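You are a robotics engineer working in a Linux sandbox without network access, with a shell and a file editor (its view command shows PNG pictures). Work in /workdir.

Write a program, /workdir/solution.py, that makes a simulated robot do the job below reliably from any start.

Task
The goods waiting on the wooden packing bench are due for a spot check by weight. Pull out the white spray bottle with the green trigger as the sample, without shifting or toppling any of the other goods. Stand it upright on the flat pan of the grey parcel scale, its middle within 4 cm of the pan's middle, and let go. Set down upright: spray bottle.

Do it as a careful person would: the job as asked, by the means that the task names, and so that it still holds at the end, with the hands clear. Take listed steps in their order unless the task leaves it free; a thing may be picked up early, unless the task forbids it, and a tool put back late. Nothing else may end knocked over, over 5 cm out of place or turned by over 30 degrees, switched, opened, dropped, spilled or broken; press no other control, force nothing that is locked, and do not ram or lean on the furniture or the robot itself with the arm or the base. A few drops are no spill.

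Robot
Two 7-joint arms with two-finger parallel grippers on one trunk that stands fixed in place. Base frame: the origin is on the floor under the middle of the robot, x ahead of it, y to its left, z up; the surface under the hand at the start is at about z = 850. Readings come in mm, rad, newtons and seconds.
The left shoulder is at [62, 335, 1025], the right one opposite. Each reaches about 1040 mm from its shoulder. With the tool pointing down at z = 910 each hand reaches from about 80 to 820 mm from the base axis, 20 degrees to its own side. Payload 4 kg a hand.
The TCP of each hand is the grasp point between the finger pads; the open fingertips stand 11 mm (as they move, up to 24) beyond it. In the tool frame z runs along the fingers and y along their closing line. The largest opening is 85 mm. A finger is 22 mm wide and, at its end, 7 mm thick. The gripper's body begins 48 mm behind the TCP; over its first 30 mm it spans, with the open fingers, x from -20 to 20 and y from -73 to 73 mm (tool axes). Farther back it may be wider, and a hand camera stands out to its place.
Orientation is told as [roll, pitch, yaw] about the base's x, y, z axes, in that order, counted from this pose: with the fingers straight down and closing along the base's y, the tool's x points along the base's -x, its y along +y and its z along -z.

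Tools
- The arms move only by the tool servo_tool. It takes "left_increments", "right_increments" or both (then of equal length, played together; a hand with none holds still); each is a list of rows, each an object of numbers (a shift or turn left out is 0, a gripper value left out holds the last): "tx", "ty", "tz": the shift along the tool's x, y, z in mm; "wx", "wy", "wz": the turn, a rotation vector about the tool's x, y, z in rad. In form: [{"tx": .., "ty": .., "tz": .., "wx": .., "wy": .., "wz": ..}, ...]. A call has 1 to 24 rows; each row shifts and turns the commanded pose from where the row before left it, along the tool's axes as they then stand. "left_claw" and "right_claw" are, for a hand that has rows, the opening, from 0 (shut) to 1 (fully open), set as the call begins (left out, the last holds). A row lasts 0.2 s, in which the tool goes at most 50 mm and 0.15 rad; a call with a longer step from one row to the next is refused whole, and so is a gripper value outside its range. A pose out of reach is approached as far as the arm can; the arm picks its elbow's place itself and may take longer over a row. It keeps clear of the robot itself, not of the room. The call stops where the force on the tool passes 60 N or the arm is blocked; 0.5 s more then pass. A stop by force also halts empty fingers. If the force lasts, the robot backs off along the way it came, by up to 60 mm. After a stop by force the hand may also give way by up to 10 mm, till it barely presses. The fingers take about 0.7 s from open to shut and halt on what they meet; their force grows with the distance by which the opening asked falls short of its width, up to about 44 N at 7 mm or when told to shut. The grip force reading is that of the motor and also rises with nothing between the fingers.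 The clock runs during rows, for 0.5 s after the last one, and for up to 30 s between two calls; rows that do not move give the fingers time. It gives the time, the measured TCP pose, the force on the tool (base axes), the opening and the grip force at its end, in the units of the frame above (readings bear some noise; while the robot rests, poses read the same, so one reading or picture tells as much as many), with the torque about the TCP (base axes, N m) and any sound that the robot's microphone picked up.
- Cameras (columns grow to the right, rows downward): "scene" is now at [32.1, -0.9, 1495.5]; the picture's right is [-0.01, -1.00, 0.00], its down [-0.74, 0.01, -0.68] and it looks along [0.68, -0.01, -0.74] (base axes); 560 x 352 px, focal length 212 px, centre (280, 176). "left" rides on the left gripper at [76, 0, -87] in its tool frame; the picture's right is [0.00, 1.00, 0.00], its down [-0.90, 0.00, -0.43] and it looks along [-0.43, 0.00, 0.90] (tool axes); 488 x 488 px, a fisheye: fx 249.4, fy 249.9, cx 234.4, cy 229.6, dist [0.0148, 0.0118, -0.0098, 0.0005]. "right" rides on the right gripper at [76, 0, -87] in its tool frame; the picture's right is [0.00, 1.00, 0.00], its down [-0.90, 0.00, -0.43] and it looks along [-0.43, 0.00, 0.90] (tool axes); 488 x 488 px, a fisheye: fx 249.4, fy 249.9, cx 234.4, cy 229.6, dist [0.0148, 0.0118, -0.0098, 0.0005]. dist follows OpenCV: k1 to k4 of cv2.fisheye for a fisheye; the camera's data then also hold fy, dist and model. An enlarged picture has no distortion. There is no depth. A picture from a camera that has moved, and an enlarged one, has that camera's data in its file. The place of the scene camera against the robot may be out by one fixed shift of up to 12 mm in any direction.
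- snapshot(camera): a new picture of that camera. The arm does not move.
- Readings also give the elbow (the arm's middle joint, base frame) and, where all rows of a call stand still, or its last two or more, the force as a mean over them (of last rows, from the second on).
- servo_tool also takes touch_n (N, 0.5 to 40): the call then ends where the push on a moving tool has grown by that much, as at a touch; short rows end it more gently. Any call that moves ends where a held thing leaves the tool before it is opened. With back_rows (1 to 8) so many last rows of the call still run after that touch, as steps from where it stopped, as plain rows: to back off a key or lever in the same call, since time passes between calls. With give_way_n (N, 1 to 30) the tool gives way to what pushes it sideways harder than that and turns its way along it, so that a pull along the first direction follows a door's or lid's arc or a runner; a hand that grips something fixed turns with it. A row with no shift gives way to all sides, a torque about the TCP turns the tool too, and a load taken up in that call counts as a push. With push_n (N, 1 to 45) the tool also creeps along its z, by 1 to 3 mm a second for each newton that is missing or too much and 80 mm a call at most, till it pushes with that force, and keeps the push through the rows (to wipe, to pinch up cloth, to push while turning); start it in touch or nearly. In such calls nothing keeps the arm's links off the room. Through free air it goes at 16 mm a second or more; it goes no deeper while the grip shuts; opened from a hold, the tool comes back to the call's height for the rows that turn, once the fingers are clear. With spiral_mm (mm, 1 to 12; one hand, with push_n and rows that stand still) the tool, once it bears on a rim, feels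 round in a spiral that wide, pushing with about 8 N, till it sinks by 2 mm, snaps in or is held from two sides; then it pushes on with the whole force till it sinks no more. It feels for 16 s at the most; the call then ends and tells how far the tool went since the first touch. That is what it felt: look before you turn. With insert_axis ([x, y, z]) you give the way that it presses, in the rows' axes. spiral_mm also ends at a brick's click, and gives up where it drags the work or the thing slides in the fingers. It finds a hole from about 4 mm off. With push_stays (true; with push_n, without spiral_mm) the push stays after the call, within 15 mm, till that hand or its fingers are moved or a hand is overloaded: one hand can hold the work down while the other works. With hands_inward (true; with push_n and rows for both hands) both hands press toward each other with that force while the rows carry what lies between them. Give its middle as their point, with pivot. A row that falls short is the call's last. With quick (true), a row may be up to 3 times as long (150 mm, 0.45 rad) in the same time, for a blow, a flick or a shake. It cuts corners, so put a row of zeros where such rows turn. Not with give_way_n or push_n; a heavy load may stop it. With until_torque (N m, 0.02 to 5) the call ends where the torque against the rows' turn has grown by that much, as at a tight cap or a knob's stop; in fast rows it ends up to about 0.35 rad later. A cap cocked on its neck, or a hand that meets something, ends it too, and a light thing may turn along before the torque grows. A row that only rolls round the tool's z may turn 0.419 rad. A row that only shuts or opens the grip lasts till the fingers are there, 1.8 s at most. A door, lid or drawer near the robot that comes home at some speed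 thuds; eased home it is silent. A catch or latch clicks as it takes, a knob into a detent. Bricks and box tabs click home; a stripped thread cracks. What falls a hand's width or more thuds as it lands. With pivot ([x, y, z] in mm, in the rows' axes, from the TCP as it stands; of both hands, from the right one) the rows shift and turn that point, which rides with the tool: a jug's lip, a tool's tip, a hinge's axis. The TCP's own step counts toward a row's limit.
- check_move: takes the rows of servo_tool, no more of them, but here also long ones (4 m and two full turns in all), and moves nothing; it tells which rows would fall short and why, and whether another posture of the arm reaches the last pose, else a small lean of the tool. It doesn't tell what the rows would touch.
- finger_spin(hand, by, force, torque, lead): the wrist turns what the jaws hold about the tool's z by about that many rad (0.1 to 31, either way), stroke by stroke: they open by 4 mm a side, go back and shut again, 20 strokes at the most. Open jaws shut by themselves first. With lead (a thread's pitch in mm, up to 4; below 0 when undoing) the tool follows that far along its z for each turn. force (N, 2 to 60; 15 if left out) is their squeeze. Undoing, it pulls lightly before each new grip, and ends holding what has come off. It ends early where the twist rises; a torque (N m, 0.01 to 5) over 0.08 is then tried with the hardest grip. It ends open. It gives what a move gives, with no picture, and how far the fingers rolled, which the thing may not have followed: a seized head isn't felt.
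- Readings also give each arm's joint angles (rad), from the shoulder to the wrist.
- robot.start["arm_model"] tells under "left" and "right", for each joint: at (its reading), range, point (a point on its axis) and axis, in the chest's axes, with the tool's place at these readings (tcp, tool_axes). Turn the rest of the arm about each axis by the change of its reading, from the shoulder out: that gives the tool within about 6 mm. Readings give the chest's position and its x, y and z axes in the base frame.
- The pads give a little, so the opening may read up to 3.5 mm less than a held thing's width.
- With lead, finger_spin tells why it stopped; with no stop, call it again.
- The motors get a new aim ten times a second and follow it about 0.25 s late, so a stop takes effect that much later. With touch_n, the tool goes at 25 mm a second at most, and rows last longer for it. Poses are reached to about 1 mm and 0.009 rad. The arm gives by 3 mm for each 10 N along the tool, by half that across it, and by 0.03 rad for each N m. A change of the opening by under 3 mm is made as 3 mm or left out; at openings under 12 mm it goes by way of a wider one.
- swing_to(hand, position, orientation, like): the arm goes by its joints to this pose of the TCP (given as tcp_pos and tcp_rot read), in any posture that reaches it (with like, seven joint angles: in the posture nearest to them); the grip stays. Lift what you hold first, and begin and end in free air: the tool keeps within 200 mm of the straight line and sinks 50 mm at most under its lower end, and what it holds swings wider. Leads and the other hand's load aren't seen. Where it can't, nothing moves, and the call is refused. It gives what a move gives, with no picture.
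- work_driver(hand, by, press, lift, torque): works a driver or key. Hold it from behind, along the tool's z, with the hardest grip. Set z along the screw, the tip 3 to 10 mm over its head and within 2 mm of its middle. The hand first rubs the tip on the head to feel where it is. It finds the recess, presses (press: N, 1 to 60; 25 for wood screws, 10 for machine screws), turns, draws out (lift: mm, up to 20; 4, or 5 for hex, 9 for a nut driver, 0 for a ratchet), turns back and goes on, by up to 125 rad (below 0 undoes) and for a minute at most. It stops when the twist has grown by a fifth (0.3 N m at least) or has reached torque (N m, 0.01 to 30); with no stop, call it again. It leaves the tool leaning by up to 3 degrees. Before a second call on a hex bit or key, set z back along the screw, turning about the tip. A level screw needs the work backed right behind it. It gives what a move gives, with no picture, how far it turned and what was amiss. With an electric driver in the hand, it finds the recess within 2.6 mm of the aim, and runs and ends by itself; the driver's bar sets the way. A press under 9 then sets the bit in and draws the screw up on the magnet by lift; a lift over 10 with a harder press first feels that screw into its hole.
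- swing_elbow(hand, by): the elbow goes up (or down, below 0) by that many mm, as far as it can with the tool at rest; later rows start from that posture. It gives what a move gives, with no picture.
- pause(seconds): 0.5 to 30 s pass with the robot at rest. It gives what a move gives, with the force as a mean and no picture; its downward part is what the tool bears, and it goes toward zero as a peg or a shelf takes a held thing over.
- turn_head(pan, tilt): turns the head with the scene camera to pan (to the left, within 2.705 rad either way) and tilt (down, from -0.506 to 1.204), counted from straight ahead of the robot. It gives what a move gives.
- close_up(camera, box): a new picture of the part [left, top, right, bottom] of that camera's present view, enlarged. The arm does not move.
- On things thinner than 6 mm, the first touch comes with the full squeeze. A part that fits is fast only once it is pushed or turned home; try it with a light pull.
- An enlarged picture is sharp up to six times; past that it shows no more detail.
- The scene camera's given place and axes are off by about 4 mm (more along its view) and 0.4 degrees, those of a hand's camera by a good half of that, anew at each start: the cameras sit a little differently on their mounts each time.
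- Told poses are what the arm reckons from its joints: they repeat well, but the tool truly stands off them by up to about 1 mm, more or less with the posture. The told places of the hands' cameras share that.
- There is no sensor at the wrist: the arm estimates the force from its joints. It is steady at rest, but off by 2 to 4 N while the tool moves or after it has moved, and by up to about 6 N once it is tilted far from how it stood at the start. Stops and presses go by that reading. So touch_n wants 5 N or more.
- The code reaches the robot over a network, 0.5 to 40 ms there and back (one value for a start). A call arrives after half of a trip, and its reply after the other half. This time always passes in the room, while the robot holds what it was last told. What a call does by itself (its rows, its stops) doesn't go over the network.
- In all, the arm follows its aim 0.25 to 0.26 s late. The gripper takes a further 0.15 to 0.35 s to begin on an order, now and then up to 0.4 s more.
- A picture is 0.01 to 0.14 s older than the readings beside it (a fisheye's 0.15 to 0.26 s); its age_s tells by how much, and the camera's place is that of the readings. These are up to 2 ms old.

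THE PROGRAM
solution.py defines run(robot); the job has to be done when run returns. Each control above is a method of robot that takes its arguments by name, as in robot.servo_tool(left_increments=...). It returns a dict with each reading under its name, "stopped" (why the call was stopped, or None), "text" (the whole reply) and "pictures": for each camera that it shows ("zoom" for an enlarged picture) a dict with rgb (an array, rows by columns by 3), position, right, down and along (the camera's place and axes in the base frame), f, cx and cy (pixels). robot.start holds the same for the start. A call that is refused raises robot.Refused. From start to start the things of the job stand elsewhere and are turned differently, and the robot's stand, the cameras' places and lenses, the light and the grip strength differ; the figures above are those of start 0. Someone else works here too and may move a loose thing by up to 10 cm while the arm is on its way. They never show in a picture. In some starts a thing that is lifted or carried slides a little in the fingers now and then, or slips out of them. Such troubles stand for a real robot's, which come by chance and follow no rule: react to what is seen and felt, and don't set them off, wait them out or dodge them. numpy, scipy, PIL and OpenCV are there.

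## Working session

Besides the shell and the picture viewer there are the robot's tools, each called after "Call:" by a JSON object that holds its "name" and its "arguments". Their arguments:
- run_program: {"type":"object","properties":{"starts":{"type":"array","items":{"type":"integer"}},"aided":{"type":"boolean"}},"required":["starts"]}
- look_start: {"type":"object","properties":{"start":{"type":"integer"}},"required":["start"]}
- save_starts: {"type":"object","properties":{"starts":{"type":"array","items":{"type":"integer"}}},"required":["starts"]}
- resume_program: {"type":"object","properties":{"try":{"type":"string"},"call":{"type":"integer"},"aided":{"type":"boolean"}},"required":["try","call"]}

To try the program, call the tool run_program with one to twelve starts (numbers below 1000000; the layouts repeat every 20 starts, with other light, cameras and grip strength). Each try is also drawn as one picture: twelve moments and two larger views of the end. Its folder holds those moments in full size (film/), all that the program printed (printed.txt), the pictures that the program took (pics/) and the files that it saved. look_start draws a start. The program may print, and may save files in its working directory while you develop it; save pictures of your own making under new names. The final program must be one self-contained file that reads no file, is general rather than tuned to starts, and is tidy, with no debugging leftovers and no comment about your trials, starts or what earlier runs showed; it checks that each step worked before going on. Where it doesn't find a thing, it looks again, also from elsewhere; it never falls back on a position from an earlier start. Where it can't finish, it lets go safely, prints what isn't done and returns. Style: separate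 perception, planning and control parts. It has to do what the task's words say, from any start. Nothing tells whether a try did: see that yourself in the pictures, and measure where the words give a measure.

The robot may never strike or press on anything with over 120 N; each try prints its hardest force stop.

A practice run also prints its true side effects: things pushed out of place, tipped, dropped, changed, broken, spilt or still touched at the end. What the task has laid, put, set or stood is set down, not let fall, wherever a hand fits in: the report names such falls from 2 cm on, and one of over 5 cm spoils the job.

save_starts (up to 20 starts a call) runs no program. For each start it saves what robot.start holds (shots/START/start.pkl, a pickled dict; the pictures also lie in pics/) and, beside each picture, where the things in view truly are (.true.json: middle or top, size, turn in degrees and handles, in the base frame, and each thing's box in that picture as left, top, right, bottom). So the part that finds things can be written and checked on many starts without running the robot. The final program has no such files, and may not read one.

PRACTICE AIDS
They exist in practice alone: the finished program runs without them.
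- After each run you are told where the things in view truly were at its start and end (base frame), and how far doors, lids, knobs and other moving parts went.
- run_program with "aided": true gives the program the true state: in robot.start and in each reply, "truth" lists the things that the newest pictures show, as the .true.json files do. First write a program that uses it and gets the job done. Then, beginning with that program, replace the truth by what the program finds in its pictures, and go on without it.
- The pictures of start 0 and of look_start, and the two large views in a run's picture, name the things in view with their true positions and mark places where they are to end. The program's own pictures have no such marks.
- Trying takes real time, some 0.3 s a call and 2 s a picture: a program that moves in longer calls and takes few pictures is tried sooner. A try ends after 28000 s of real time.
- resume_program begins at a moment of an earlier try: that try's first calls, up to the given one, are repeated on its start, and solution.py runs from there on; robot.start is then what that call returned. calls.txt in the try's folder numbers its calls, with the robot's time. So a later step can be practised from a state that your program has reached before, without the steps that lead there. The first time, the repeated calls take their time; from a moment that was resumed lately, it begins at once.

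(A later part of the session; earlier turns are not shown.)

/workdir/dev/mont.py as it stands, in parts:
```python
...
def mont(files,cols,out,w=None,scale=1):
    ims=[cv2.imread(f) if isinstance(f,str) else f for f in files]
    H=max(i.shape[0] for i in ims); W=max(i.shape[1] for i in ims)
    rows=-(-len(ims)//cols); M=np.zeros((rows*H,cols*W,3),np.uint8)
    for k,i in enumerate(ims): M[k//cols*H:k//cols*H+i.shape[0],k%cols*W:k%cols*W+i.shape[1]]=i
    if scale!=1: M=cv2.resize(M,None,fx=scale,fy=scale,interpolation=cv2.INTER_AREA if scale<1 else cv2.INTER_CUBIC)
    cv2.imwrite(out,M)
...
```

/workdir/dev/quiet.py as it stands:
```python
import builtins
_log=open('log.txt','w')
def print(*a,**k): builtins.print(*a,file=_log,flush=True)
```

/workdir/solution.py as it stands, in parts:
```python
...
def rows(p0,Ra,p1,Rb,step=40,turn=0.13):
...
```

```bash
mkdir -p /workdir/src; cd /workdir; cat > src/a_head.py <<'E'
"""Stand the white spray bottle on the middle of the parcel scale's pan.

The bottle and the scale are found by fitting their shapes to the pictures. A level hand takes
the bottle by the neck, where the collar rests on the fingers if it slides, lifts it straight out
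of the other goods, carries it above them and lowers it until it touches the pan.
All lengths are in mm, all angles in rad, all places in the base frame.
"""
import itertools
import math
from collections import namedtuple

import cv2
import numpy as np
from scipy.spatial.transform import Rotation as Rot

UP = np.array([0.0, 0.0, 1.0])
HANDS = ("left", "right")
BENCH_Z = 850.0
PAN_HEIGHT = 105.0      # top of the pan above the bench
GOODS_HEIGHT = 115.0    # the other goods are lower than this

# A thing's place is [x, y, z, yaw]. For the bottle that is the middle of its foot and the way
# that its nozzle points; for the scale, the middle of the pan's top and the way to its display.


def about_z(angle):
    return Rot.from_rotvec(np.multiply.outer(angle, UP)).as_matrix()


def wrapped(angle):
    return (angle + math.pi) % (2 * math.pi) - math.pi


def placed(points, place):
    """Points of a thing's own frame in the base frame."""
    return points @ about_z(place[3]).T + place[:3]


def apart(a, b):
    """Level distance between two places."""
    return math.hypot(a[0] - b[0], a[1] - b[1])

E
cat > src/c_plan.py <<'E'

# ---------------------------------------------------------------------------------------------
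# Planning
# ---------------------------------------------------------------------------------------------

GRIP_HEIGHT = 192.0     # the pads lie on the neck, just under the collar
GRIP_DEPTH = 8.0        # the neck lies this far behind the TCP, where the fingers curl round it
STAND_OFF = 115.0       # the straight way in to the grip, and out again
HOVER = 40.0            # the bottle's foot travels this far above the pan
PARKED = np.array([-0.55, -0.15, 0.0, 1.35, 0.0, 1.5, 2.0])     # high, and out of the head's view

# Ways in to the neck (degrees from the nozzle's direction, 0 is from behind) with their costs:
# on the dear ones a finger may brush the side of the trigger.
APPROACHES = {0: 0.2, 12: 0.2, 24: 0.3, 35: 1.2, 48: 1.6, 60: 0.8, 70: 0.1, 80: 0.0, 90: 0.0, 100: 0.5}

# Balls (x, y, z, radius in the tool frame) that cover the wrist, the camera and, last, the fingers.
HAND_BALLS = np.array([[0, 0, -255, 50], [0, 0, -205, 50], [0, 0, -155, 46], [0, 0, -105, 42],
                       [55, 0, -175, 48], [76, 0, -92, 30], [0, 48, -58, 28], [0, -48, -58, 28],
                       [0, 48, -5, 18], [0, -48, -5, 18]], float)

Plan = namedtuple("Plan", "score hand approach posture heading")


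class Arm:
    """Kinematics of one arm, for whole batches of postures (n x 7)."""

    def __init__(self, start, hand):
        model = start["arm_model"][hand]
        chest, origin = np.array(start["chest axes"]), np.array(start["chest position"])
        self.zero = np.array(model["at"])
        self.low, self.high = np.array(model["range"]).T
        self.points = np.array(model["point"]) @ chest + origin
        self.axes = np.array(model["axis"]) @ chest
        self.axes /= np.linalg.norm(self.axes, axis=1, keepdims=True)
        self.tcp = np.array(model["tcp"]) @ chest + origin
        self.tool = Rot.from_matrix((np.array(model["tool_axes"]) @ chest).T).as_matrix()

    def forward(self, q):
        """The TCP, the tool's axes, and a point and the axis of each joint."""
        turn, shift = np.tile(np.eye(3), (len(q), 1, 1)), np.zeros((len(q), 3))
        points, axes = [], []
        for j, (point, axis) in enumerate(zip(self.points, self.axes)):
            points.append(turn @ point + shift)
            axes.append(turn @ axis)
            turn = turn @ Rot.from_rotvec(np.outer(q[:, j] - self.zero[j], axis)).as_matrix()
            shift = points[-1] - turn @ point
        return turn @ self.tcp + shift, turn @ self.tool, np.stack(points, 1), np.stack(axes, 1)

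    def solve(self, q, position, tool, rounds):
        """Postures that reach the poses with the least motion from q, and what they miss by."""
        while True:
            tcp, axes_now, points, axes = self.forward(q)
            turn = Rot.from_matrix(tool @ axes_now.transpose(0, 2, 1)).as_rotvec()
            error = np.hstack([position - tcp, 300 * turn])
            miss = np.linalg.norm(error, axis=1)
            if rounds == 0:
                return q, miss
            rounds -= 1
            error *= np.minimum(1, 120 / (miss + 1e-9))[:, None]
            jacobian = np.concatenate([np.cross(axes, tcp[:, None] - points), 300 * axes], 2)
            damped = jacobian.transpose(0, 2, 1) @ jacobian + 16 * np.eye(6)
            step = (jacobian @ np.linalg.solve(damped, error[..., None]))[..., 0]
            step *= np.minimum(1, 0.5 / (np.abs(step).max(1) + 1e-9))[:, None]
            q = np.clip(q + step, self.low, self.high)

    def margin(self, q):
        """How far the tightest joint is from its limit."""
        return np.minimum(q - self.low, self.high - q).min(1)

    def balls(self, q):
        """Middles and radii of balls that cover the arm from the shoulder to the fingers."""
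        tcp, tool, points, _ = self.forward(q)
        along = np.linspace(0, 1, 6)[None, :, None]
        upper = points[:, 1:2] + (points[:, 3:4] - points[:, 1:2]) * along
        lower = points[:, 3:4] + (points[:, 5:6] - points[:, 3:4]) * along[:, 1:]
        hand = tcp[:, None] + HAND_BALLS[:, :3] @ tool.transpose(0, 2, 1)
        return np.concatenate([upper, lower, hand], 1), np.r_[[56] * 6, [52] * 5, HAND_BALLS[:, 3]]


def box_distance(points, low, high):
    beyond = np.maximum(np.array(low) - points, points - np.array(high))
    return np.linalg.norm(np.maximum(beyond, 0), axis=-1) + np.minimum(beyond.max(-1), 0)


class Room:
    """What one arm has to keep clear of: the goods, the scale, the robot and the bottle."""

    def __init__(self, arms, postures, hand, pan=None, bottle=None):
        other = HANDS[hand == "left"]
        middles, self.other_radii = arms[other].balls(postures[other][None])
        self.arm, self.other_middles, self.pan, self.bottle = arms[hand], middles[0], pan, bottle

    def clearance(self, q, spared=slice(0)):
        """The least gap for each posture; the spared balls may come up to the bottle."""
        middles, radii = self.arm.balls(q)
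        gaps = [box_distance(middles, [150, -2000, 0], [2000, 2000, BENCH_Z + GOODS_HEIGHT]),
                box_distance(middles, [-150, -70, 0], [60, 70, 1600]),
                880 - np.abs(middles[..., 1]),
                (np.linalg.norm(middles[:, :, None] - self.other_middles, axis=-1)
                 - self.other_radii).min(-1)]
        if self.pan is not None:
            local = (middles - self.pan[:3]) @ about_z(self.pan[3])
            gaps += [box_distance(local, [160, -110, -200], [400, 110, 320]), 220 - local[..., 0]]
        if self.bottle is not None:
            local = middles - self.bottle[:3]
            local[..., 2] = np.maximum(local[..., 2] - 250, 0)
            gaps.append(np.linalg.norm(local, axis=-1) - 62)
            gaps[-1][:, spared] = np.inf
        return (np.min(gaps, axis=0) - radii).min(1)


def level_tool(heading):
    """Axes of a tool that points along the heading, level but for a hair, with its camera on top."""
    return about_z(heading) @ Rot.from_rotvec([0, 0.01, 0]).as_matrix() @ np.array(
        [[0.0, 0, 1], [0, -1, 0], [1, 0, 0]])


def grip_pose(foot, heading, back=0.0):
    """The pose that holds a bottle with its foot there, or one that far back on the way in."""
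    tool = level_tool(heading)
    return foot[..., :3] + GRIP_HEIGHT * UP + (GRIP_DEPTH - back) * tool[..., 2], tool


def carry_path(foot, heading, pan, end_heading, steps):
    """Poses that carry the bottle from above its place to above the pan, at one height."""
    end = pan[:3] + HOVER * UP
    start = np.array([foot[0], foot[1], end[2]])
    return [grip_pose(start + (end - start) * t, heading + wrapped(end_heading - heading) * t)
            for t in np.linspace(0, 1, steps + 1)]


def plans_for_hand(room, hand, posture):
    """Plays the whole move through for many ways in, postures and ways of facing the pan."""
    arm, bottle, pan = room.arm, room.bottle, room.pan
    ways = sorted({side * way for way in APPROACHES for side in (1, -1)})
    way = np.repeat(ways, 24)
    q = np.random.default_rng(0).uniform([-1.5, 0, -1.5, 0.6, -2.5, -1.5, -2],
                                         [1.5, 1.5, 1, 2, 2.5, 1.8, 2.4], (len(way), 7))
    q[::24] = posture
    q, miss = arm.solve(q, *grip_pose(bottle, bottle[3] + np.radians(way), STAND_OFF), 30)
    fit = np.flatnonzero((miss < 1) & (arm.margin(q) > 0.1) & (room.clearance(q, slice(-4, None)) > 0))
    if len(fit) == 0:
        return []

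    facing = math.atan2(*(pan[:2] - arm.points[1, :2])[::-1]) + np.radians([-50, -25, 0, 25, 50])
    first, way = q[fit].repeat(len(facing), 0), way[fit].repeat(len(facing))
    heading, end_heading = bottle[3] + np.radians(way), np.tile(facing, len(fit))
    carry = carry_path(bottle, heading, pan, end_heading, 14)
    path = [grip_pose(bottle, heading, back) for back in np.linspace(STAND_OFF, 0, 4)]
    path += [(path[-1][0] + (carry[0][0] - path[-1][0]) * t, carry[0][1]) for t in (0.33, 0.67)]
    path += carry + [grip_pose(pan - 5 * np.eye(4)[2], end_heading, back) for back in (0, 60, STAND_OFF)]

    q, record = first, []
    for i, pose in enumerate(path):
        last, (q, miss) = q, arm.solve(q, *pose, 3)
        gap = room.clearance(q, slice(-7, None) if i < 4 else slice(None))
        record.append([arm.margin(q), gap, -miss, -np.abs(q - last).max(1)])
    margin, gap, miss, jump = np.min(record, axis=0) * np.array([[1], [1], [-1], [-1]])
    score = (2 * np.minimum(margin, 0.5) + np.minimum(gap, 50) / 50 - 2 * np.maximum(jump - 0.2, 0)
             - 0.1 * np.abs(wrapped(end_heading - heading)) - 0.05 * np.abs(first - posture).sum(1)
             - np.array([APPROACHES[abs(w)] for w in way]))
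    return [Plan(score[i], hand, math.radians(way[i]), first[i], end_heading[i])
            for i in np.flatnonzero((miss < 2) & (gap > 0) & (margin > 0.08))]


def route(room, start, goal):
    """Postures that lead from one posture to another through free air, or None."""
    rng, arm = np.random.default_rng(0), room.arm
    along = np.linspace(0, 1, 15)[None, :, None]
    ends = room.clearance(np.array([start, goal])) - 2
    ramp = 6.0 * np.arange(30)
    needed = np.minimum(40, np.minimum(ends[0] + ramp, ends[1] + ramp[::-1]))
    for spread in (0.0, 0.3, 0.6, 1.0, 1.0):
        via = (start + goal) / 2 + rng.normal(0, spread, (150 if spread else 1, 7))
        via = np.clip(via, arm.low + 0.1, arm.high - 0.1)[:, None]
        ways = np.concatenate([start + (via - start) * along, via + (goal - via) * along], 1)
        free = (room.clearance(ways.reshape(-1, 7)).reshape(len(via), -1) >= needed).all(1)
        if free.any():
            via = min(via[free, 0], key=lambda v: np.linalg.norm(v - start) + np.linalg.norm(v - goal))
            return [via, goal] if spread else [goal]
    return None


def plan_move(arms, postures, bottle, pan):
    """The best plan that has a free way to its first posture, with that way; or None."""
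    rooms = {hand: Room(arms, postures, hand, pan, bottle) for hand in HANDS}
    plans = [plan for hand in HANDS for plan in plans_for_hand(rooms[hand], hand, postures[hand])]
    for plan in sorted(plans, key=lambda plan: -plan.score)[:20]:
        way = route(rooms[plan.hand], postures[plan.hand], plan.posture)
        if way:
            return plan, way
    return None

E
cat > dev/load.py <<'E'
import json,glob,pickle,time,sys
import numpy as np
np.set_printoptions(precision=1,suppress=True,linewidth=200)
import os
for _f in ('a_head','b_see','c_plan','d_control'):
    if os.path.exists(f'/workdir/src/{_f}.py'): exec(compile(open(f'/workdir/src/{_f}.py').read(),_f,'exec'))
def true_bottle(b):
    yaw=math.radians(b['yaw']+180); c=np.array(b['centre'])-[0,0,135]-3.5*about_z(yaw)[:,0]
    return np.r_[c,wrapped(yaw)]
def true_pan(p): return np.r_[p['top'],math.radians(p['yaw']+90)]
def layout(s):
    T={}
    for f in glob.glob(f'/workdir/shots/{s%20}/pics/*.true.json'):
        j=json.load(open(f)); j=j['things'] if isinstance(j,dict) else j
        T.update({t['name']:t for t in j})
    return true_bottle(T['spray bottle']),true_pan(T['parcel scale pan'])
E
cat > dev/t4.py <<'E'
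exec(open('dev/load.py').read())
for s in range(20):
    st=pickle.load(open(f'shots/{s}/start.pkl','rb')); b,pan=layout(s)
    arms={h:Arm(st,h) for h in HANDS}; t=time.time()
    r=plan_move(arms,{h:PARKED for h in HANDS},b,pan)
    if not r: print(s,'NONE'); continue
    p,way=r
    m,rad=arms[p.hand].balls(p.posture[None])
    print(s,b[:2],round(math.degrees(b[3])),p.hand,round(math.degrees(p.approach)),round(p.score,2),p.posture,round(math.degrees(p.heading)),len(way),'maxy',round((abs(m[0,:,1])+rad).max()),round(time.time()-t,1))
for h in HANDS: print(arms[h].forward(PARKED[None])[:2], arms[h].balls(PARKED[None])[0][0,:,1].round())
E
python dev/t4.py
```

```text
0 [301.9 167.5] -88 left -24 0.91 [-1.1  1.1 -0.9  1.8 -0.5  1.6  2.2] -88 2 maxy 711 1.5
1 [563.5  96.3] -5 left -90 1.39 [-0.7  1.1 -0.7  1.4 -0.8  1.5  2.2] -91 1 maxy 627 3.5
2 [221.6 171.4] -100 left -24 0.69 [-1.1  1.2 -1.2  1.9 -0.2  1.5  2. ] -91 2 maxy 748 2.3
3 [514.1 166.3] 151 right -70 1.0 [-0.3  0.9 -0.7  2.   1.4 -1.  -0.2] 70 2 maxy 475 1.6
4 [264.2 101.1] -36 left -90 1.25 [-0.9  1.3 -1.3  1.8 -0.3  1.4  1.9] -94 2 maxy 710 1.0
5 [569.5 171.4] -6 left -80 1.39 [-0.8  1.  -0.5  1.5 -1.   1.5  2.3] -85 1 maxy 640 2.3
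6 [311.8 155.1] -143 right -90 1.26 [ 0.   1.  -0.5  1.6 -1.1  1.5  2.4] 62 1 maxy 391 1.7
7 [319.5 197.5] 82 right 24 0.72 [ 0.1  0.8 -0.4  2.   1.6 -1.3 -0.4] 67 2 maxy 391 1.2
8 [292.5 255.8] 65 right 70 1.15 [ 0.2  1.1 -0.6  1.2 -1.   1.5  2.2] 73 1 maxy 391 0.8
9 [335.  255.3] -73 left -24 0.99 [-1.5  1.3 -1.2  1.8 -0.3  1.5  2. ] -85 2 maxy 783 0.8
10 [441.2  82.3] 129 right -12 1.1 [-0.2  1.1 -0.6  1.4 -1.   1.5  2.2] 62 1 maxy 470 0.6
11 [414.6 144.7] -11 left -90 1.23 [-1.1  1.3 -1.3  1.7 -0.3  1.3  1.8] -64 2 maxy 759 1.1
12 [311.5 232.8] 176 left 80 1.23 [-1.3  1.1 -1.   1.8 -0.4  1.6  2.1] -85 2 maxy 754 1.6
13 [438.7 130.2] -141 right -90 1.1 [-0.1  1.3 -1.   0.9 -0.5  1.6  1.8] 61 2 maxy 441 2.1
14 [421.5  66.5] -8 left -90 1.34 [-0.8  1.  -0.8  1.8 -0.9  1.3  2.4] -91 2 maxy 640 2.8
15 [414.7 237.5] 85 right 24 0.97 [ 0.   1.  -0.5  1.6 -1.3  1.2  2.4] 70 1 maxy 391 1.8
16 [365.3 246.6] -131 left 24 0.88 [-1.2  1.4 -1.4  1.5 -0.1  1.6  1.7] -85 2 maxy 783 2.2
17 [300.2 179.7] -129 right -90 1.25 [ 0.1  1.2 -0.9  1.1 -0.7  1.5  2. ] 71 1 maxy 391 2.1
18 [232.1 113. ] 58 right 80 1.24 [-0.   1.  -0.6  1.6 -0.9  1.5  2.3] 63 1 maxy 404 1.4
19 [264.9 177.6] -27 left -90 1.12 [-1.2  1.3 -1.3  1.8 -0.2  1.5  1.9] -94 2 maxy 762 1.4
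(array([[ 369.6,  518.2, 1274.8]]), array([[[ 0.2, -0.9,  0.4],
        [-1. , -0.1,  0.2],
        [-0.2, -0.4, -0.9]]])) [335. 328. 321. 315. 308. 302. 331. 361. 390. 420. 449. 461. 472. 484. 495. 426. 424. 502. 509. 513. 521.]
(array([[ 369.5, -518.3, 1274.8]]), array([[[ 0.2,  0.9,  0.4],
        [ 1. , -0.1, -0.2],
        [-0.2,  0.4, -0.9]]])) [-335. -328. -321. -315. -308. -302. -331. -361. -390. -420. -449. -461. -473. -484. -495. -426. -424. -509. -502. -521. -514.]
```

```bash
cd /workdir; cat > src/d_control.py <<'E'

# ---------------------------------------------------------------------------------------------
# Control
# ---------------------------------------------------------------------------------------------

FULL_OPENING = 85.0
TOOL_AT_ZERO = np.diag([-1.0, 1.0, -1.0])


class Unfinished(Exception):
    """The job cannot go on; the text says why."""


class Body:
    """The robot's moves in terms of poses, with its latest readings."""

    def __init__(self, robot):
        self.robot, self.readings = robot, robot.start
        self.arms = {hand: Arm(robot.start, hand) for hand in HANDS}

    def pose(self, hand):
        turn = Rot.from_euler("xyz", self.readings[hand + "_tcp_rot"]).as_matrix()
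        return np.array(self.readings[hand + "_tcp_pos"]), turn @ TOOL_AT_ZERO

    def postures(self):
        return {hand: np.array(self.readings[hand + "_joint angles"]) for hand in HANDS}

    def opening(self, hand):
        return self.readings[hand + "_opening"]

    def borne(self, hand):
        """The downward force on the tool, as a mean at rest."""
        self.readings = self.robot.pause(seconds=0.6)
        return -self.readings[hand + "_ft_force"][2]

    def follow(self, hand, poses, step, **options):
        """Goes through the poses in rows of at most that step; tells why it stopped, or None."""
        rows, (position, tool) = [], self.pose(hand)
        for next_position, next_tool in poses:
            shift, turn = next_position - position, Rot.from_matrix(tool.T @ next_tool).as_rotvec()
            count = max(1, math.ceil(np.linalg.norm(shift) / step), math.ceil(np.linalg.norm(turn) / 0.08))
            for i in range(count):
                axes = tool @ Rot.from_rotvec(turn * i / count).as_matrix()
                row = np.r_[shift @ axes, turn] / count
                rows.append(dict(zip(("tx", "ty", "tz", "wx", "wy", "wz"), row.tolist())))
            position, tool = next_position, next_tool
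        for i in range(0, len(rows), 24):
            self.readings = self.robot.servo_tool(**{hand + "_increments": rows[i:i + 24]}, **options)
            if self.readings["stopped"]:
                break
        return self.readings["stopped"]

    def shift(self, hand, by, step, **options):
        position, tool = self.pose(hand)
        return self.follow(hand, [(position + by, tool)], step, **options)

    def set_opening(self, hand, width):
        self.readings = self.robot.servo_tool(
            **{hand + "_increments": [{}] * 6, hand + "_claw": width / FULL_OPENING})

    def swing(self, hand, postures):
        """Goes by the joints through the postures, in pieces that keep to the planned way."""
        for goal in postures:
            start = self.postures()[hand]
            pieces = math.ceil(np.abs(goal - start).max() / 1.1)
            for q in np.linspace(start, goal, pieces + 1)[1:]:
                tcp, tool, _, _ = self.arms[hand].forward(q[None])
                angles = Rot.from_matrix(tool[0] @ TOOL_AT_ZERO).as_euler("xyz")
                self.readings = self.robot.swing_to(hand=hand, position=tcp[0].tolist(),
                                                    orientation=angles.tolist(), like=q.tolist())
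                if self.readings["stopped"]:
                    raise Unfinished(f"the {hand} arm was stopped: {self.readings['stopped']}")

    def turn_head(self, pan, tilt):
        self.readings = self.robot.turn_head(pan=pan, tilt=tilt)

    def picture(self, camera):
        return self.robot.snapshot(camera=camera)["pictures"][camera]

    def close_up(self, camera, box):
        return self.robot.close_up(camera=camera, box=box)["pictures"]["zoom"]

E
cat > dev/collect.py <<'E'
import pickle
def project(c,P):
    d=np.atleast_2d(P)-c['position']
    x,y,z=d@c['right'],d@c['down'],d@c['along']
    if c.get('model')=='fisheye':
        r=np.hypot(x,y)+1e-9; th=np.arctan2(r,z); k=c['dist']
        td=th*(1+k[0]*th**2+k[1]*th**4+k[2]*th**6+k[3]*th**8)
        return np.stack([c['cx']+c['f']*td*x/r,c['cy']+c['fy']*td*y/r],-1)
    return np.stack([c['cx']+c['f']*x/z,c['cy']+c.get('fy',c['f'])*y/z],-1)
def true_bottle(b):
    yaw=math.radians(b['yaw']+180); c=np.array(b['centre'])-[0,0,135]-3.5*about_z(yaw)[:,0]
    return np.r_[c,wrapped(yaw)]
def run(robot):
    np.set_printoptions(precision=1,suppress=True,linewidth=200)
    b=Body(robot); T={t['name']:t for t in robot.start['truth']}; D={'start':robot.start['pictures']}
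    def look(tag,cam,zoom=None):
        r=robot.snapshot(camera=cam); T.update({t['name']:t for t in r['truth']}); v=r['pictures'][cam]
        z=None; c=true_bottle(T['spray bottle'])
        if zoom is not None:
            uv=project(v,c[:3]+np.array([[x,y,h] for x in (-zoom[0],zoom[0]) for y in (-zoom[0],zoom[0]) for h in zoom[1:]]))
            H,W=v['rgb'].shape[:2]; box=np.clip(np.r_[uv.min(0),uv.max(0)],0,[W,H,W,H]).astype(int).tolist()
            z=b.close_up(cam,box)
        D[tag]=dict(view=v,zoom=z,bottle=c,tilt=T['spray bottle']['tilt'],pan=np.r_[T['parcel scale pan']['top'],math.radians(T['parcel scale pan']['yaw']+90)],pose=b.pose(cam) if cam!='scene' else None)
        print(tag,c,T['spray bottle']['tilt'],b.readings['t'],b.opening('left'),b.opening('right'))
        return c,D[tag]['pan']
    def park(h,pan=None,bottle=None): b.swing(h,route(Room(b.arms,b.postures(),h,pan,bottle),b.postures()[h],PARKED))
    for h in HANDS: b.shift(h,[0,0,1260-b.pose(h)[0][2]],40); park(h)
    b.turn_head(0,.85)
    c,pan=look('scene','scene',(65,-10,280))
    plan,way=plan_move(b.arms,b.postures(),c,pan); h=plan.hand; print(plan)
    b.swing(h,way); b.set_opening(h,46)
    c2,_=look('far',h,(60,60,280))
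    if apart(c,c2)>5: print('MOVED'); pickle.dump(D,open('d.pkl','wb')); return
    head=c[3]+plan.approach
    b.follow(h,[grip_pose(c,head,55)],20); look('near',h,(45,130,280))
    b.follow(h,[grip_pose(c,head)],10); look('at',h)
    w0=b.borne(h); b.set_opening(h,0); w1=b.borne(h)
    path=carry_path(c,head,pan,plan.heading,8)
    print(b.follow(h,path[:1],15)); print('weight',w0,w1,b.borne(h)); look('lifted',h); look('lifted_scene','scene')
    print(b.follow(h,path[1:],25)); print('weight',b.borne(h)); look('hover',h); look('hover_scene','scene')
    b.shift(h,-20*UP,10); print(b.shift(h,-35*UP,5,touch_n=6)); print('weight',b.borne(h),b.pose(h)[0])
    b.set_opening(h,36); b.shift(h,UP*(pan[2]+187-b.pose(h)[0][2]),3); b.set_opening(h,46)
    b.shift(h,-b.pose(h)[1][:,2]*STAND_OFF,15); c,_=look('after',h,(60,60,280))
    park(h,pan,c); look('end','scene',(65,-10,280))
    pickle.dump(D,open('d.pkl','wb'))
E
cat src/a_head.py dev/quiet.py src/c_plan.py src/d_control.py dev/collect.py > solution.py
```

```text
(no output)
```

Call:
{"name": "run_program", "arguments": {"starts": [40,21,42,43,24,25], "aided": true}}

```text
start 40: the program ran to its end; ended at 55 s after 43 calls; force stops 0; side effects: none; picture: runs/012_start40/film.png
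truly, at the start (base frame, mm): spray bottle middle [302.0, 164.0, 985.0], turned 92.0 degrees; parcel scale pan top [675.0, -150.0, 955.0], turned -90.0 degrees; spray bottle trigger middle [303.0, 128.0, 1075.0], turned to -0.0 degrees (shut 0.0, open 20.0); parcel scale tare button middle [456.0, -210.0, 914.0], slid to -0.0 (shut 0.0, open 2.0); packing tape roll middle [340.0, -80.0, 874.0], turned -90.0 degrees; glue stick middle [340.0, 40.0, 898.0], turned -90.0 degrees; label roll middle [340.0, 330.0, 902.0], turned -90.0 degrees; print key middle [622.0, 225.0, 951.0], slid to -0.0 (shut 0.0, open 2.0); parcel scale middle [655.0, -150.0, 1060.0], turned -90.0 degrees; printer power key middle [622.0, 335.0, 951.0], slid to -0.0 (shut 0.0, open 2.0); pick-up card middle [380.0, -420.0, 850.0], turned -86.0 degrees
truly, at the end (base frame, mm): spray bottle middle [676.0, -153.0, 1090.0], turned 117.0 degrees; parcel scale pan top [675.0, -150.0, 955.0], turned -90.0 degrees; unlabelled parcel middle [370.0, 482.0, 885.0], turned -90.0 degrees; label roll middle [340.0, 330.0, 902.0], turned -90.0 degrees; marker pen middle [480.0, -570.0, 859.0], turned -10.0 degrees; pick-up card middle [380.0, -420.0, 850.0], turned -86.0 degrees; sponge middle [520.0, 600.0, 866.0]; rubber stamp middle [540.0, -400.0, 889.0], turned -82.0 degrees
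truly, parts that move: spray bottle trigger turns from 0 (shut) to 20 (open) degrees: -0 at the start, -0 to -0 on the way, -0 at the end; parcel scale tare button slides from 0 (shut) to 2 (open) mm: -0 at the start, -0 to -0 on the way, -0 at the end; print key slides from 0 (shut) to 2 (open) mm: -0 at the start, -0 to -0 on the way, -0 at the end; printer power key slides from 0 (shut) to 2 (open) mm: -0 at the start, -0 to -0 on the way, -0 at the end; printer lid turns from 0 (shut) to 100 (open) degrees: -0 at the start, -0 to -0 on the way, -0 at the end; ink pad lid turns from 0 (shut) to 170 (open) degrees: 170 at the start, 170 to 170 on the way, 170 at the end

start 21: the program ran to its end; ended at 55 s after 42 calls; force stops 0; side effects: none; picture: runs/012_start21/film.png
truly, at the start (base frame, mm): spray bottle middle [567.0, 96.0, 985.0], turned 175.0 degrees; parcel scale pan top [675.0, -200.0, 955.0], turned -90.0 degrees; label roll middle [340.0, 280.0, 902.0], turned -90.0 degrees; glue stick middle [340.0, -10.0, 898.0], turned -90.0 degrees; parcel scale tare button middle [456.0, -260.0, 914.0], slid to -0.0 (shut 0.0, open 2.0); packing tape roll middle [340.0, -130.0, 874.0], turned -90.0 degrees; print key middle [622.0, 175.0, 951.0], slid to -0.0 (shut 0.0, open 2.0); printer power key middle [622.0, 285.0, 951.0], slid to -0.0 (shut 0.0, open 2.0); unlabelled parcel middle [370.0, 432.0, 885.0], turned -90.0 degrees; parcel scale middle [655.0, -200.0, 1060.0], turned -90.0 degrees; label printer middle [656.0, 230.0, 900.0], turned -90.0 degrees
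truly, at the end (base frame, mm): spray bottle middle [677.0, -201.0, 1090.0], turned 178.0 degrees; parcel scale pan top [675.0, -200.0, 955.0], turned -90.0 degrees; unlabelled parcel middle [370.0, 432.0, 885.0], turned -90.0 degrees; pick-up card middle [380.0, -470.0, 850.0], turned -86.0 degrees; sponge middle [520.0, 550.0, 866.0]; rubber stamp middle [540.0, -450.0, 889.0], turned -82.0 degrees; marker pen middle [480.0, -620.0, 859.0], turned -10.0 degrees; label roll middle [340.0, 280.0, 902.0], turned -90.0 degrees
truly, parts that move: parcel scale tare button slides from 0 (shut) to 2 (open) mm: -0 at the start, -0 to -0 on the way, -0 at the end; print key slides from 0 (shut) to 2 (open) mm: -0 at the start, -0 to -0 on the way, -0 at the end; printer power key slides from 0 (shut) to 2 (open) mm: -0 at the start, -0 to -0 on the way, -0 at the end; printer lid turns from 0 (shut) to 100 (open) degrees: -0 at the start, -0 to -0 on the way, -0 at the end; spray bottle trigger turns from 0 (shut) to 20 (open) degrees: -0 at the start, -0 to -0 on the way, -0 at the end; ink pad lid turns from 0 (shut) to 170 (open) degrees: 170 at the start, 170 to 170 on the way, 170 at the end

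start 42: the program ran to its end; ended at 56 s after 41 calls; force stops 0; side effects: none; picture: runs/012_start42/film.png
truly, at the start (base frame, mm): spray bottle middle [221.0, 168.0, 985.0], turned 80.0 degrees; parcel scale pan top [625.0, -150.0, 955.0], turned -90.0 degrees; spray bottle trigger middle [214.0, 132.0, 1075.0], turned to -0.0 degrees (shut 0.0, open 20.0); parcel scale tare button middle [406.0, -210.0, 914.0], slid to -0.0 (shut 0.0, open 2.0); packing tape roll middle [290.0, -80.0, 874.0], turned -90.0 degrees; glue stick middle [290.0, 40.0, 898.0], turned -90.0 degrees; print key middle [572.0, 225.0, 951.0], slid to -0.0 (shut 0.0, open 2.0); label roll middle [290.0, 330.0, 902.0], turned -90.0 degrees; parcel scale middle [605.0, -150.0, 1060.0], turned -90.0 degrees; printer power key middle [572.0, 335.0, 951.0], slid to -0.0 (shut 0.0, open 2.0); rubber stamp middle [490.0, -400.0, 889.0], turned -82.0 degrees; pick-up card middle [330.0, -420.0, 850.0], turned -86.0 degrees; printer lid middle [671.0, 280.0, 958.0], turned to -0.0 degrees (shut 0.0, open 100.0)
truly, at the end (base frame, mm): spray bottle middle [626.0, -154.0, 1090.0], turned 113.0 degrees; parcel scale pan top [625.0, -150.0, 955.0], turned -90.0 degrees; unlabelled parcel middle [320.0, 482.0, 885.0], turned -90.0 degrees; marker pen middle [430.0, -570.0, 859.0], turned -10.0 degrees; printer power key middle [572.0, 335.0, 951.0], slid to -0.0 (shut 0.0, open 2.0); label roll middle [290.0, 330.0, 902.0], turned -90.0 degrees; sponge middle [470.0, 600.0, 866.0]; rubber stamp middle [490.0, -400.0, 889.0], turned -82.0 degrees; pick-up card middle [330.0, -420.0, 850.0], turned -86.0 degrees; spray bottle trigger middle [640.0, -188.0, 1180.0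], turned to -0.0 degrees (shut 0.0, open 20.0)
truly, parts that move: spray bottle trigger turns from 0 (shut) to 20 (open) degrees: -0 at the start, -0 to -0 on the way, -0 at the end; parcel scale tare button slides from 0 (shut) to 2 (open) mm: -0 at the start, -0 to -0 on the way, -0 at the end; print key slides from 0 (shut) to 2 (open) mm: -0 at the start, -0 to -0 on the way, -0 at the end; printer power key slides from 0 (shut) to 2 (open) mm: -0 at the start, -0 to -0 on the way, -0 at the end; printer lid turns from 0 (shut) to 100 (open) degrees: -0 at the start, -0 to -0 on the way, -0 at the end; ink pad lid turns from 0 (shut) to 170 (open) degrees: 170 at the start, 170 to 170 on the way, 170 at the end

start 43: the program ran to its end; ended at 67 s after 47 calls; force stops 0; side effects: none; picture: runs/012_start43/film.png
truly, at the start (base frame, mm): spray bottle middle [511.0, 168.0, 985.0], turned -29.0 degrees; parcel scale pan top [725.0, -100.0, 955.0], turned -90.0 degrees; spray bottle trigger middle [479.0, 186.0, 1075.0], turned to -0.0 degrees (shut 0.0, open 20.0); glue stick middle [390.0, 90.0, 898.0], turned -90.0 degrees; parcel scale tare button middle [506.0, -160.0, 914.0], slid to -0.0 (shut 0.0, open 2.0); packing tape roll middle [390.0, -30.0, 874.0], turned -90.0 degrees; label roll middle [390.0, 380.0, 902.0], turned -90.0 degrees; print key middle [672.0, 275.0, 951.0], slid to -0.0 (shut 0.0, open 2.0); pick-up card middle [430.0, -370.0, 850.0], turned -86.0 degrees
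truly, at the end (base frame, mm): spray bottle middle [724.0, -95.0, 1090.0], turned -40.0 degrees; unlabelled parcel middle [420.0, 533.0, 885.0], turned -90.0 degrees; label roll middle [390.0, 380.0, 902.0], turned -90.0 degrees; marker pen middle [530.0, -520.0, 859.0], turned -10.0 degrees
truly, parts that move: spray bottle trigger turns from 0 (shut) to 20 (open) degrees: -0 at the start, -0 to -0 on the way, -0 at the end; parcel scale tare button slides from 0 (shut) to 2 (open) mm: -0 at the start, -0 to -0 on the way, -0 at the end; print key slides from 0 (shut) to 2 (open) mm: -0 at the start, -0 to -0 on the way, -0 at the end; printer power key slides from 0 (shut) to 2 (open) mm: -0 at the start, -0 to -0 on the way, -0 at the end; ink pad lid turns from 0 (shut) to 170 (open) degrees: 170 at the start, 170 to 170 on the way, 170 at the end; printer lid turns from 0 (shut) to 100 (open) degrees: -0 at the start, -0 to -0 on the way, -0 at the end

start 24: the program ran to its end; ended at 53 s after 42 calls; force stops 0; side effects: none; picture: runs/012_start24/film.png
truly, at the start (base frame, mm): spray bottle middle [267.0, 99.0, 985.0], turned 144.0 degrees; parcel scale pan top [625.0, -200.0, 955.0], turned -90.0 degrees; spray bottle trigger middle [297.0, 78.0, 1075.0], turned to -0.0 degrees (shut 0.0, open 20.0); glue stick middle [290.0, -10.0, 898.0], turned -90.0 degrees; print key middle [572.0, 175.0, 951.0], slid to -0.0 (shut 0.0, open 2.0); parcel scale tare button middle [406.0, -260.0, 914.0], slid to -0.0 (shut 0.0, open 2.0); label roll middle [290.0, 280.0, 902.0], turned -90.0 degrees; packing tape roll middle [290.0, -130.0, 874.0], turned -90.0 degrees; printer power key middle [572.0, 285.0, 951.0], slid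 to -0.0 (shut 0.0, open 2.0); printer lid middle [671.0, 230.0, 958.0], turned to -0.0 degrees (shut 0.0, open 100.0); label printer middle [606.0, 230.0, 900.0], turned -90.0 degrees; parcel scale middle [605.0, -200.0, 1060.0], turned -90.0 degrees
truly, at the end (base frame, mm): spray bottle middle [627.0, -199.0, 1090.0], turned 176.0 degrees; parcel scale pan top [625.0, -200.0, 955.0], turned -90.0 degrees; unlabelled parcel middle [320.0, 432.0, 885.0], turned -90.0 degrees; rubber stamp middle [490.0, -450.0, 889.0], turned -82.0 degrees; sponge middle [470.0, 550.0, 866.0]; pick-up card middle [330.0, -470.0, 850.0], turned -86.0 degrees; marker pen middle [430.0, -620.0, 859.0], turned -10.0 degrees; spray bottle trigger middle [664.0, -202.0, 1180.0], turned to -0.0 degrees (shut 0.0, open 20.0); parcel scale tare button middle [406.0, -260.0, 914.0], slid to -0.0 (shut 0.0, open 2.0)
truly, parts that move: spray bottle trigger turns from 0 (shut) to 20 (open) degrees: -0 at the start, -0 to -0 on the way, -0 at the end; print key slides from 0 (shut) to 2 (open) mm: -0 at the start, -0 to -0 on the way, -0 at the end; parcel scale tare button slides from 0 (shut) to 2 (open) mm: -0 at the start, -0 to -0 on the way, -0 at the end; printer power key slides from 0 (shut) to 2 (open) mm: -0 at the start, -0 to -0 on the way, -0 at the end; printer lid turns from 0 (shut) to 100 (open) degrees: -0 at the start, -0 to -0 on the way, -0 at the end; ink pad lid turns from 0 (shut) to 170 (open) degrees: 170 at the start, 170 to 170 on the way, 170 at the end

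start 25: the program ran to its end; ended at 55 s after 42 calls; force stops 0; side effects: none; picture: runs/012_start25/film.png
truly, at the start (base frame, mm): spray bottle middle [573.0, 171.0, 985.0], turned 174.0 degrees; parcel scale pan top [675.0, -100.0, 955.0], turned -90.0 degrees; parcel scale tare button middle [456.0, -160.0, 914.0], slid to -0.0 (shut 0.0, open 2.0); packing tape roll middle [340.0, -30.0, 874.0], turned -90.0 degrees; glue stick middle [340.0, 90.0, 898.0], turned -90.0 degrees; label roll middle [340.0, 380.0, 902.0], turned -90.0 degrees; parcel scale middle [655.0, -100.0, 1060.0], turned -90.0 degrees; print key middle [622.0, 275.0, 951.0], slid to -0.0 (shut 0.0, open 2.0); pick-up card middle [380.0, -370.0, 850.0], turned -86.0 degrees; rubber stamp middle [540.0, -350.0, 889.0], turned -82.0 degrees
truly, at the end (base frame, mm): spray bottle middle [675.0, -102.0, 1090.0], turned 173.0 degrees; parcel scale pan top [675.0, -100.0, 955.0], turned -90.0 degrees; unlabelled parcel middle [370.0, 533.0, 885.0], turned -90.0 degrees; label roll middle [340.0, 380.0, 902.0], turned -90.0 degrees; marker pen middle [480.0, -520.0, 859.0], turned -10.0 degrees; pick-up card middle [380.0, -370.0, 850.0], turned -86.0 degrees
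truly, parts that move: parcel scale tare button slides from 0 (shut) to 2 (open) mm: -0 at the start, -0 to -0 on the way, -0 at the end; print key slides from 0 (shut) to 2 (open) mm: -0 at the start, -0 to -0 on the way, -0 at the end; printer power key slides from 0 (shut) to 2 (open) mm: -0 at the start, -0 to -0 on the way, -0 at the end; spray bottle trigger turns from 0 (shut) to 20 (open) degrees: -0 at the start, -0 to -0 on the way, -0 at the end; printer lid turns from 0 (shut) to 100 (open) degrees: -0 at the start, -0 to -0 on the way, -0 at the end; ink pad lid turns from 0 (shut) to 170 (open) degrees: 170 at the start, 170 to 170 on the way, 170 at the end
```

```bash
cd /workdir; cat runs/012_start40/log.txt; ls runs/012_start40; for d in runs/012_*; do echo $d; grep -E 'weight|^end|MOVED' $d/log.txt | tr '\n' ' '; echo; done
```

```text
scene [301.9 167.5 850.   -1.5] 0 13.0 85.3 85.3
Plan(score=np.float64(0.9030431201499627), hand='left', approach=-0.4188790204786391, posture=array([-1.1,  1.1, -0.9,  1.8, -0.5,  1.6,  2.2]), heading=np.float64(-1.5424655125643478))
far [301.9 167.5 850.   -1.5] 0 21.2 46.4 85.3
near [301.9 167.5 850.   -1.5] 0 22.5 46.4 85.3
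at [301.9 167.5 850.   -1.5] 0 24.2 46.4 85.3
None
weight -5.1 -5.2 4.6
lifted [302.8 169.5 990.   -1.5] 0 32.2 28.8 85.3
lifted_scene [302.8 169.5 990.   -1.5] 0 32.2 28.8 85.3
None
weight 5.2
hover [ 674.4 -150.9  989.    -1.1] 1 38.8 28.8 85.3
hover_scene [ 674.4 -150.9  989.    -1.1] 1 38.8 28.8 85.3
stopped in row 6 (left hand): the force on the tool changed by as much as was asked; the commanded pose now lies on the row's line, as far along as the tool got
weight 1.5 [ 674.2 -160.1 1151.7]
after [ 674.4 -149.9  955.    -1.1] 0 50.2 46.4 85.3
end [ 674.4 -149.9  955.    -1.1] 0 54.9 46.4 85.3
calls.txt
d.pkl
film
film.png
log.txt
pics
printed.txt
solution.py
runs/012_start21
weight 1.7 1.3 10.7 weight 10.4 weight 7.0 [ 674.2 -208.2 1146.5] end [ 673.5 -200.9  955.    -0. ] 0 55.0 46.5 85.2 
runs/012_start24
weight -0.4 -0.6 9.4 weight 9.6 weight 3.3 [ 623.5 -208.3 1147.3] end [ 623.5 -198.8  955.    -0.1] 0 52.8 46.4 85.2 
runs/012_start25
weight -2.4 -3.2 7.2 weight 4.9 weight 2.5 [ 673.2 -108.7 1146.7] end [ 671.5 -101.6  955.    -0.1] 0 55.4 46.4 85.3 
runs/012_start40
weight -5.1 -5.2 4.6 weight 5.2 weight 1.5 [ 674.2 -160.1 1151.7] end [ 674.4 -149.9  955.    -1.1] 0 54.9 46.4 85.3 
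runs/012_start42
weight -2.2 -2.3 5.4 weight 5.3 weight 2.3 [ 625.1 -158.8 1146.9] end [ 624.6 -150.8  955.    -1.2] 0 55.8 46.1 85.2 
runs/012_start43
weight 5.8 4.3 11.6 weight 11.6 weight 7.8 [ 728.8  -91.5 1146.7] end [726.7 -97.2 955.    2.4] 0 66.8 85.3 46.4 
```

```bash
cd /workdir; cat > dev/show.py <<'E'
import pickle,sys,cv2
sys.path.insert(0,'dev'); from mont import mont
ims=[]
for d in sys.argv[2:]:
    D=pickle.load(open(d+'/d.pkl','rb'))
    for t in sys.argv[1].split(','):
        k,w=t.split(':'); v=D[k][w]; ims.append(v['rgb'][...,::-1].copy()); print(t,v['rgb'].shape,{k:x for k,x in v.items() if k in('f','fy','cx','cy','model','age_s')})
mont(ims,4,'view/a.png')
E
python dev/show.py scene:zoom,far:zoom,near:zoom,at:view,hover:view,hover_scene:view,after:zoom,end:zoom runs/012_start43
```

```text
scene:zoom (352, 560, 3) {'f': 826.9, 'cx': 506.8, 'cy': 226.8, 'age_s': 0.029}
far:zoom (488, 488, 3) {'f': 375.5, 'cx': 227.0, 'cy': 228.6, 'age_s': 0.191}
near:zoom (488, 488, 3) {'f': 351.9, 'cx': 226.2, 'cy': 239.7, 'age_s': 0.196}
at:view (488, 488, 3) {'f': 249.4, 'cx': 234.4, 'cy': 229.6, 'fy': 249.9, 'model': 'fisheye', 'age_s': 0.188}
hover:view (488, 488, 3) {'f': 249.4, 'cx': 234.4, 'cy': 229.6, 'fy': 249.9, 'model': 'fisheye', 'age_s': 0.193}
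hover_scene:view (352, 560, 3) {'f': 244.3, 'cx': 280.0, 'cy': 176.0, 'age_s': 0.033}
after:zoom (488, 488, 3) {'f': 347.8, 'cx': 213.4, 'cy': 240.8, 'age_s': 0.181}
end:zoom (352, 560, 3) {'f': 803.7, 'cx': 161.6, 'cy': 463.9, 'age_s': 0.034}
```

View /workdir/view/a.png

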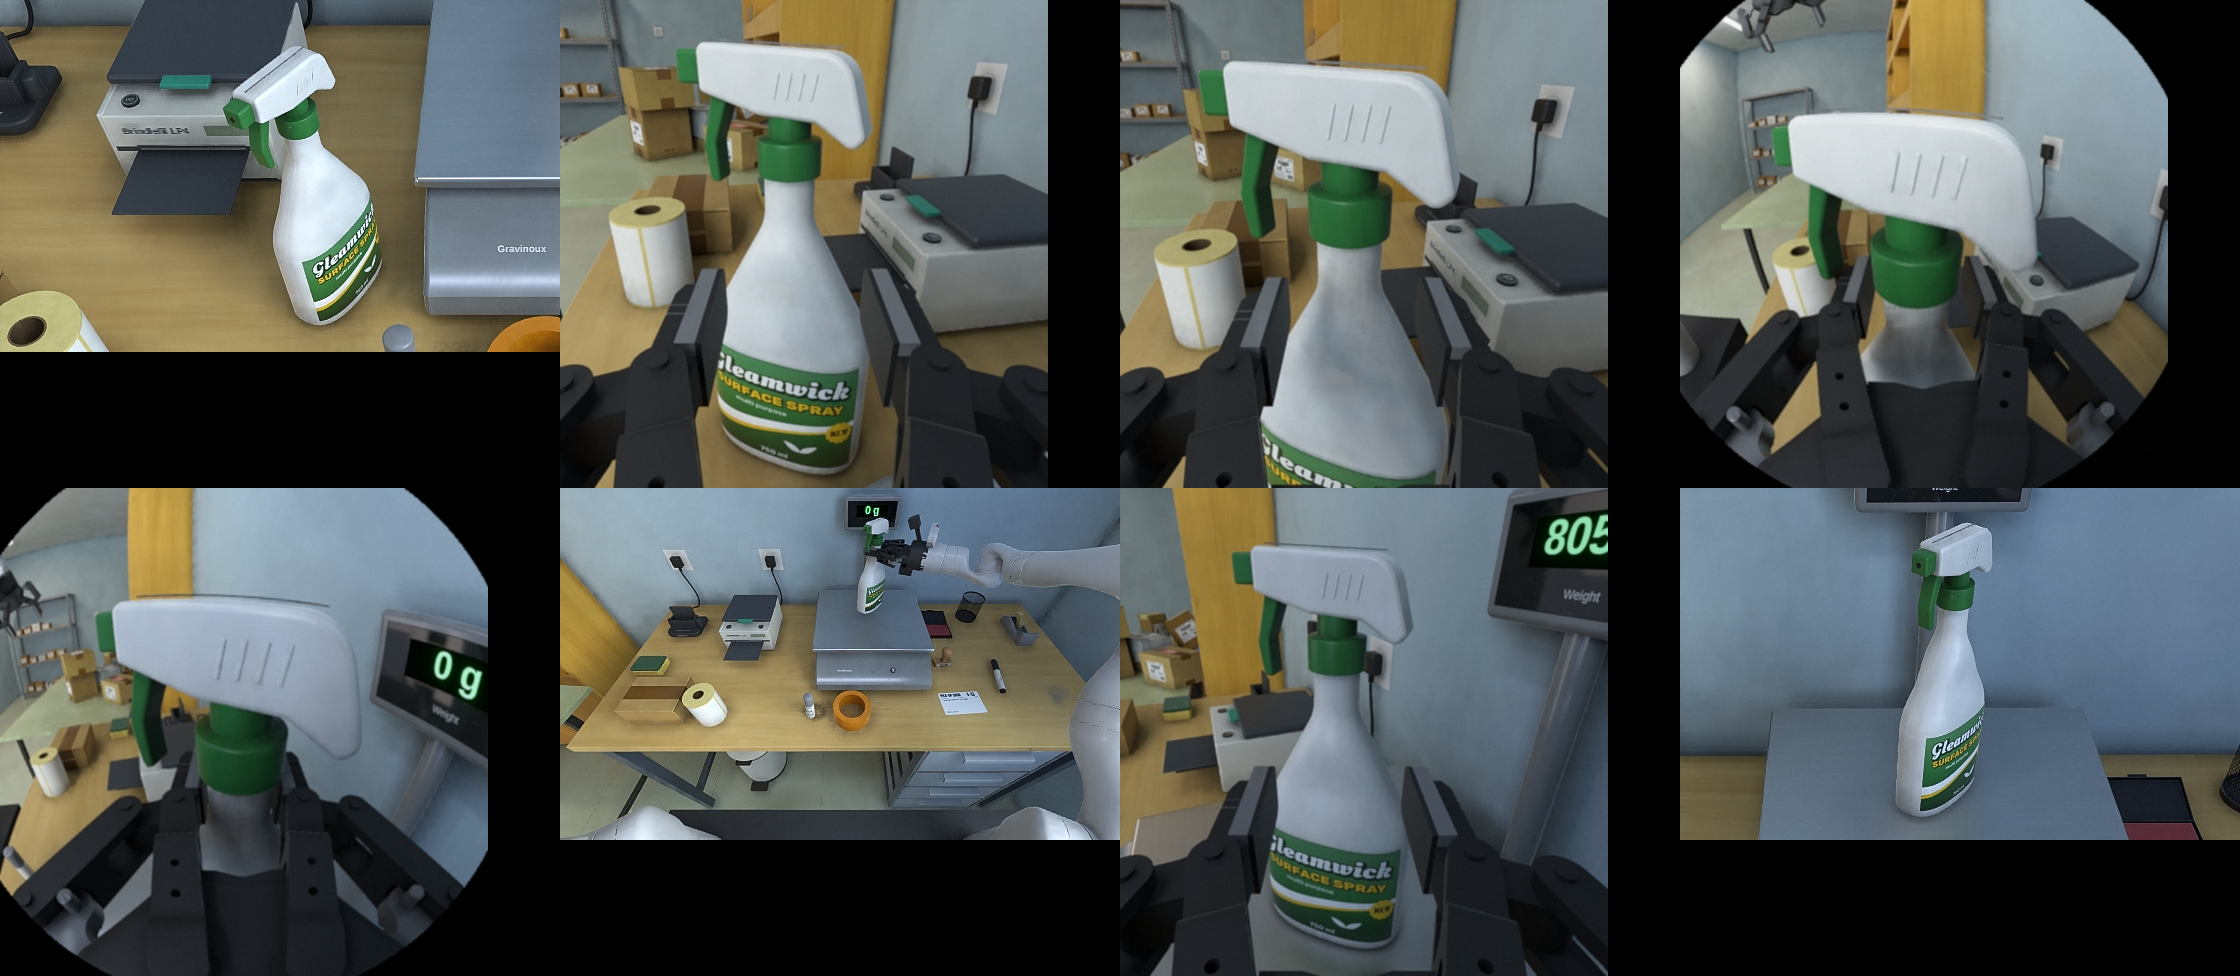

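```bash
cd /workdir; cat > dev/rect2.py <<'E'
exec(open('dev/load.py').read())
sys.path.insert(0,'dev'); from mont import mont
exec(open('dev/collect.py').read().split('def true_bottle')[0])
ims=[]
for d,k,w in (('012_start21','far','zoom'),('012_start24','near','zoom'),('012_start25','far','zoom')):
    D=pickle.load(open(f'runs/{d}/d.pkl','rb'))[k]; v=D[w]; b=D['bottle']
    S=3.4
    X,H=np.meshgrid(np.arange(-70,70,1/S),np.arange(280,0,-1/S))
    P=placed(np.stack([X,0*X,H],-1).reshape(-1,3),b)
    uv=project(v,P).reshape(*X.shape,2).astype(np.float32)-.5
    im=cv2.remap(v['rgb'][...,::-1].copy(),uv[...,0],uv[...,1],cv2.INTER_CUBIC)
    o=im.copy()
    for x in range(-60,70,10): cv2.line(o,(int((x+70)*S),0),(int((x+70)*S),2000),(0,0,255) if x%50==0 else (255,0,0),1)
    for h in range(0,280,10): cv2.line(o,(0,int((280-h)*S)),(2000,int((280-h)*S)),(0,0,255) if h%50==0 else (255,0,0),1)
    ims.append(cv2.addWeighted(im,.7,o,.3,0))
mont(ims,3,'view/a.png')
E
python dev/rect2.py
```

```text
(no output)
```

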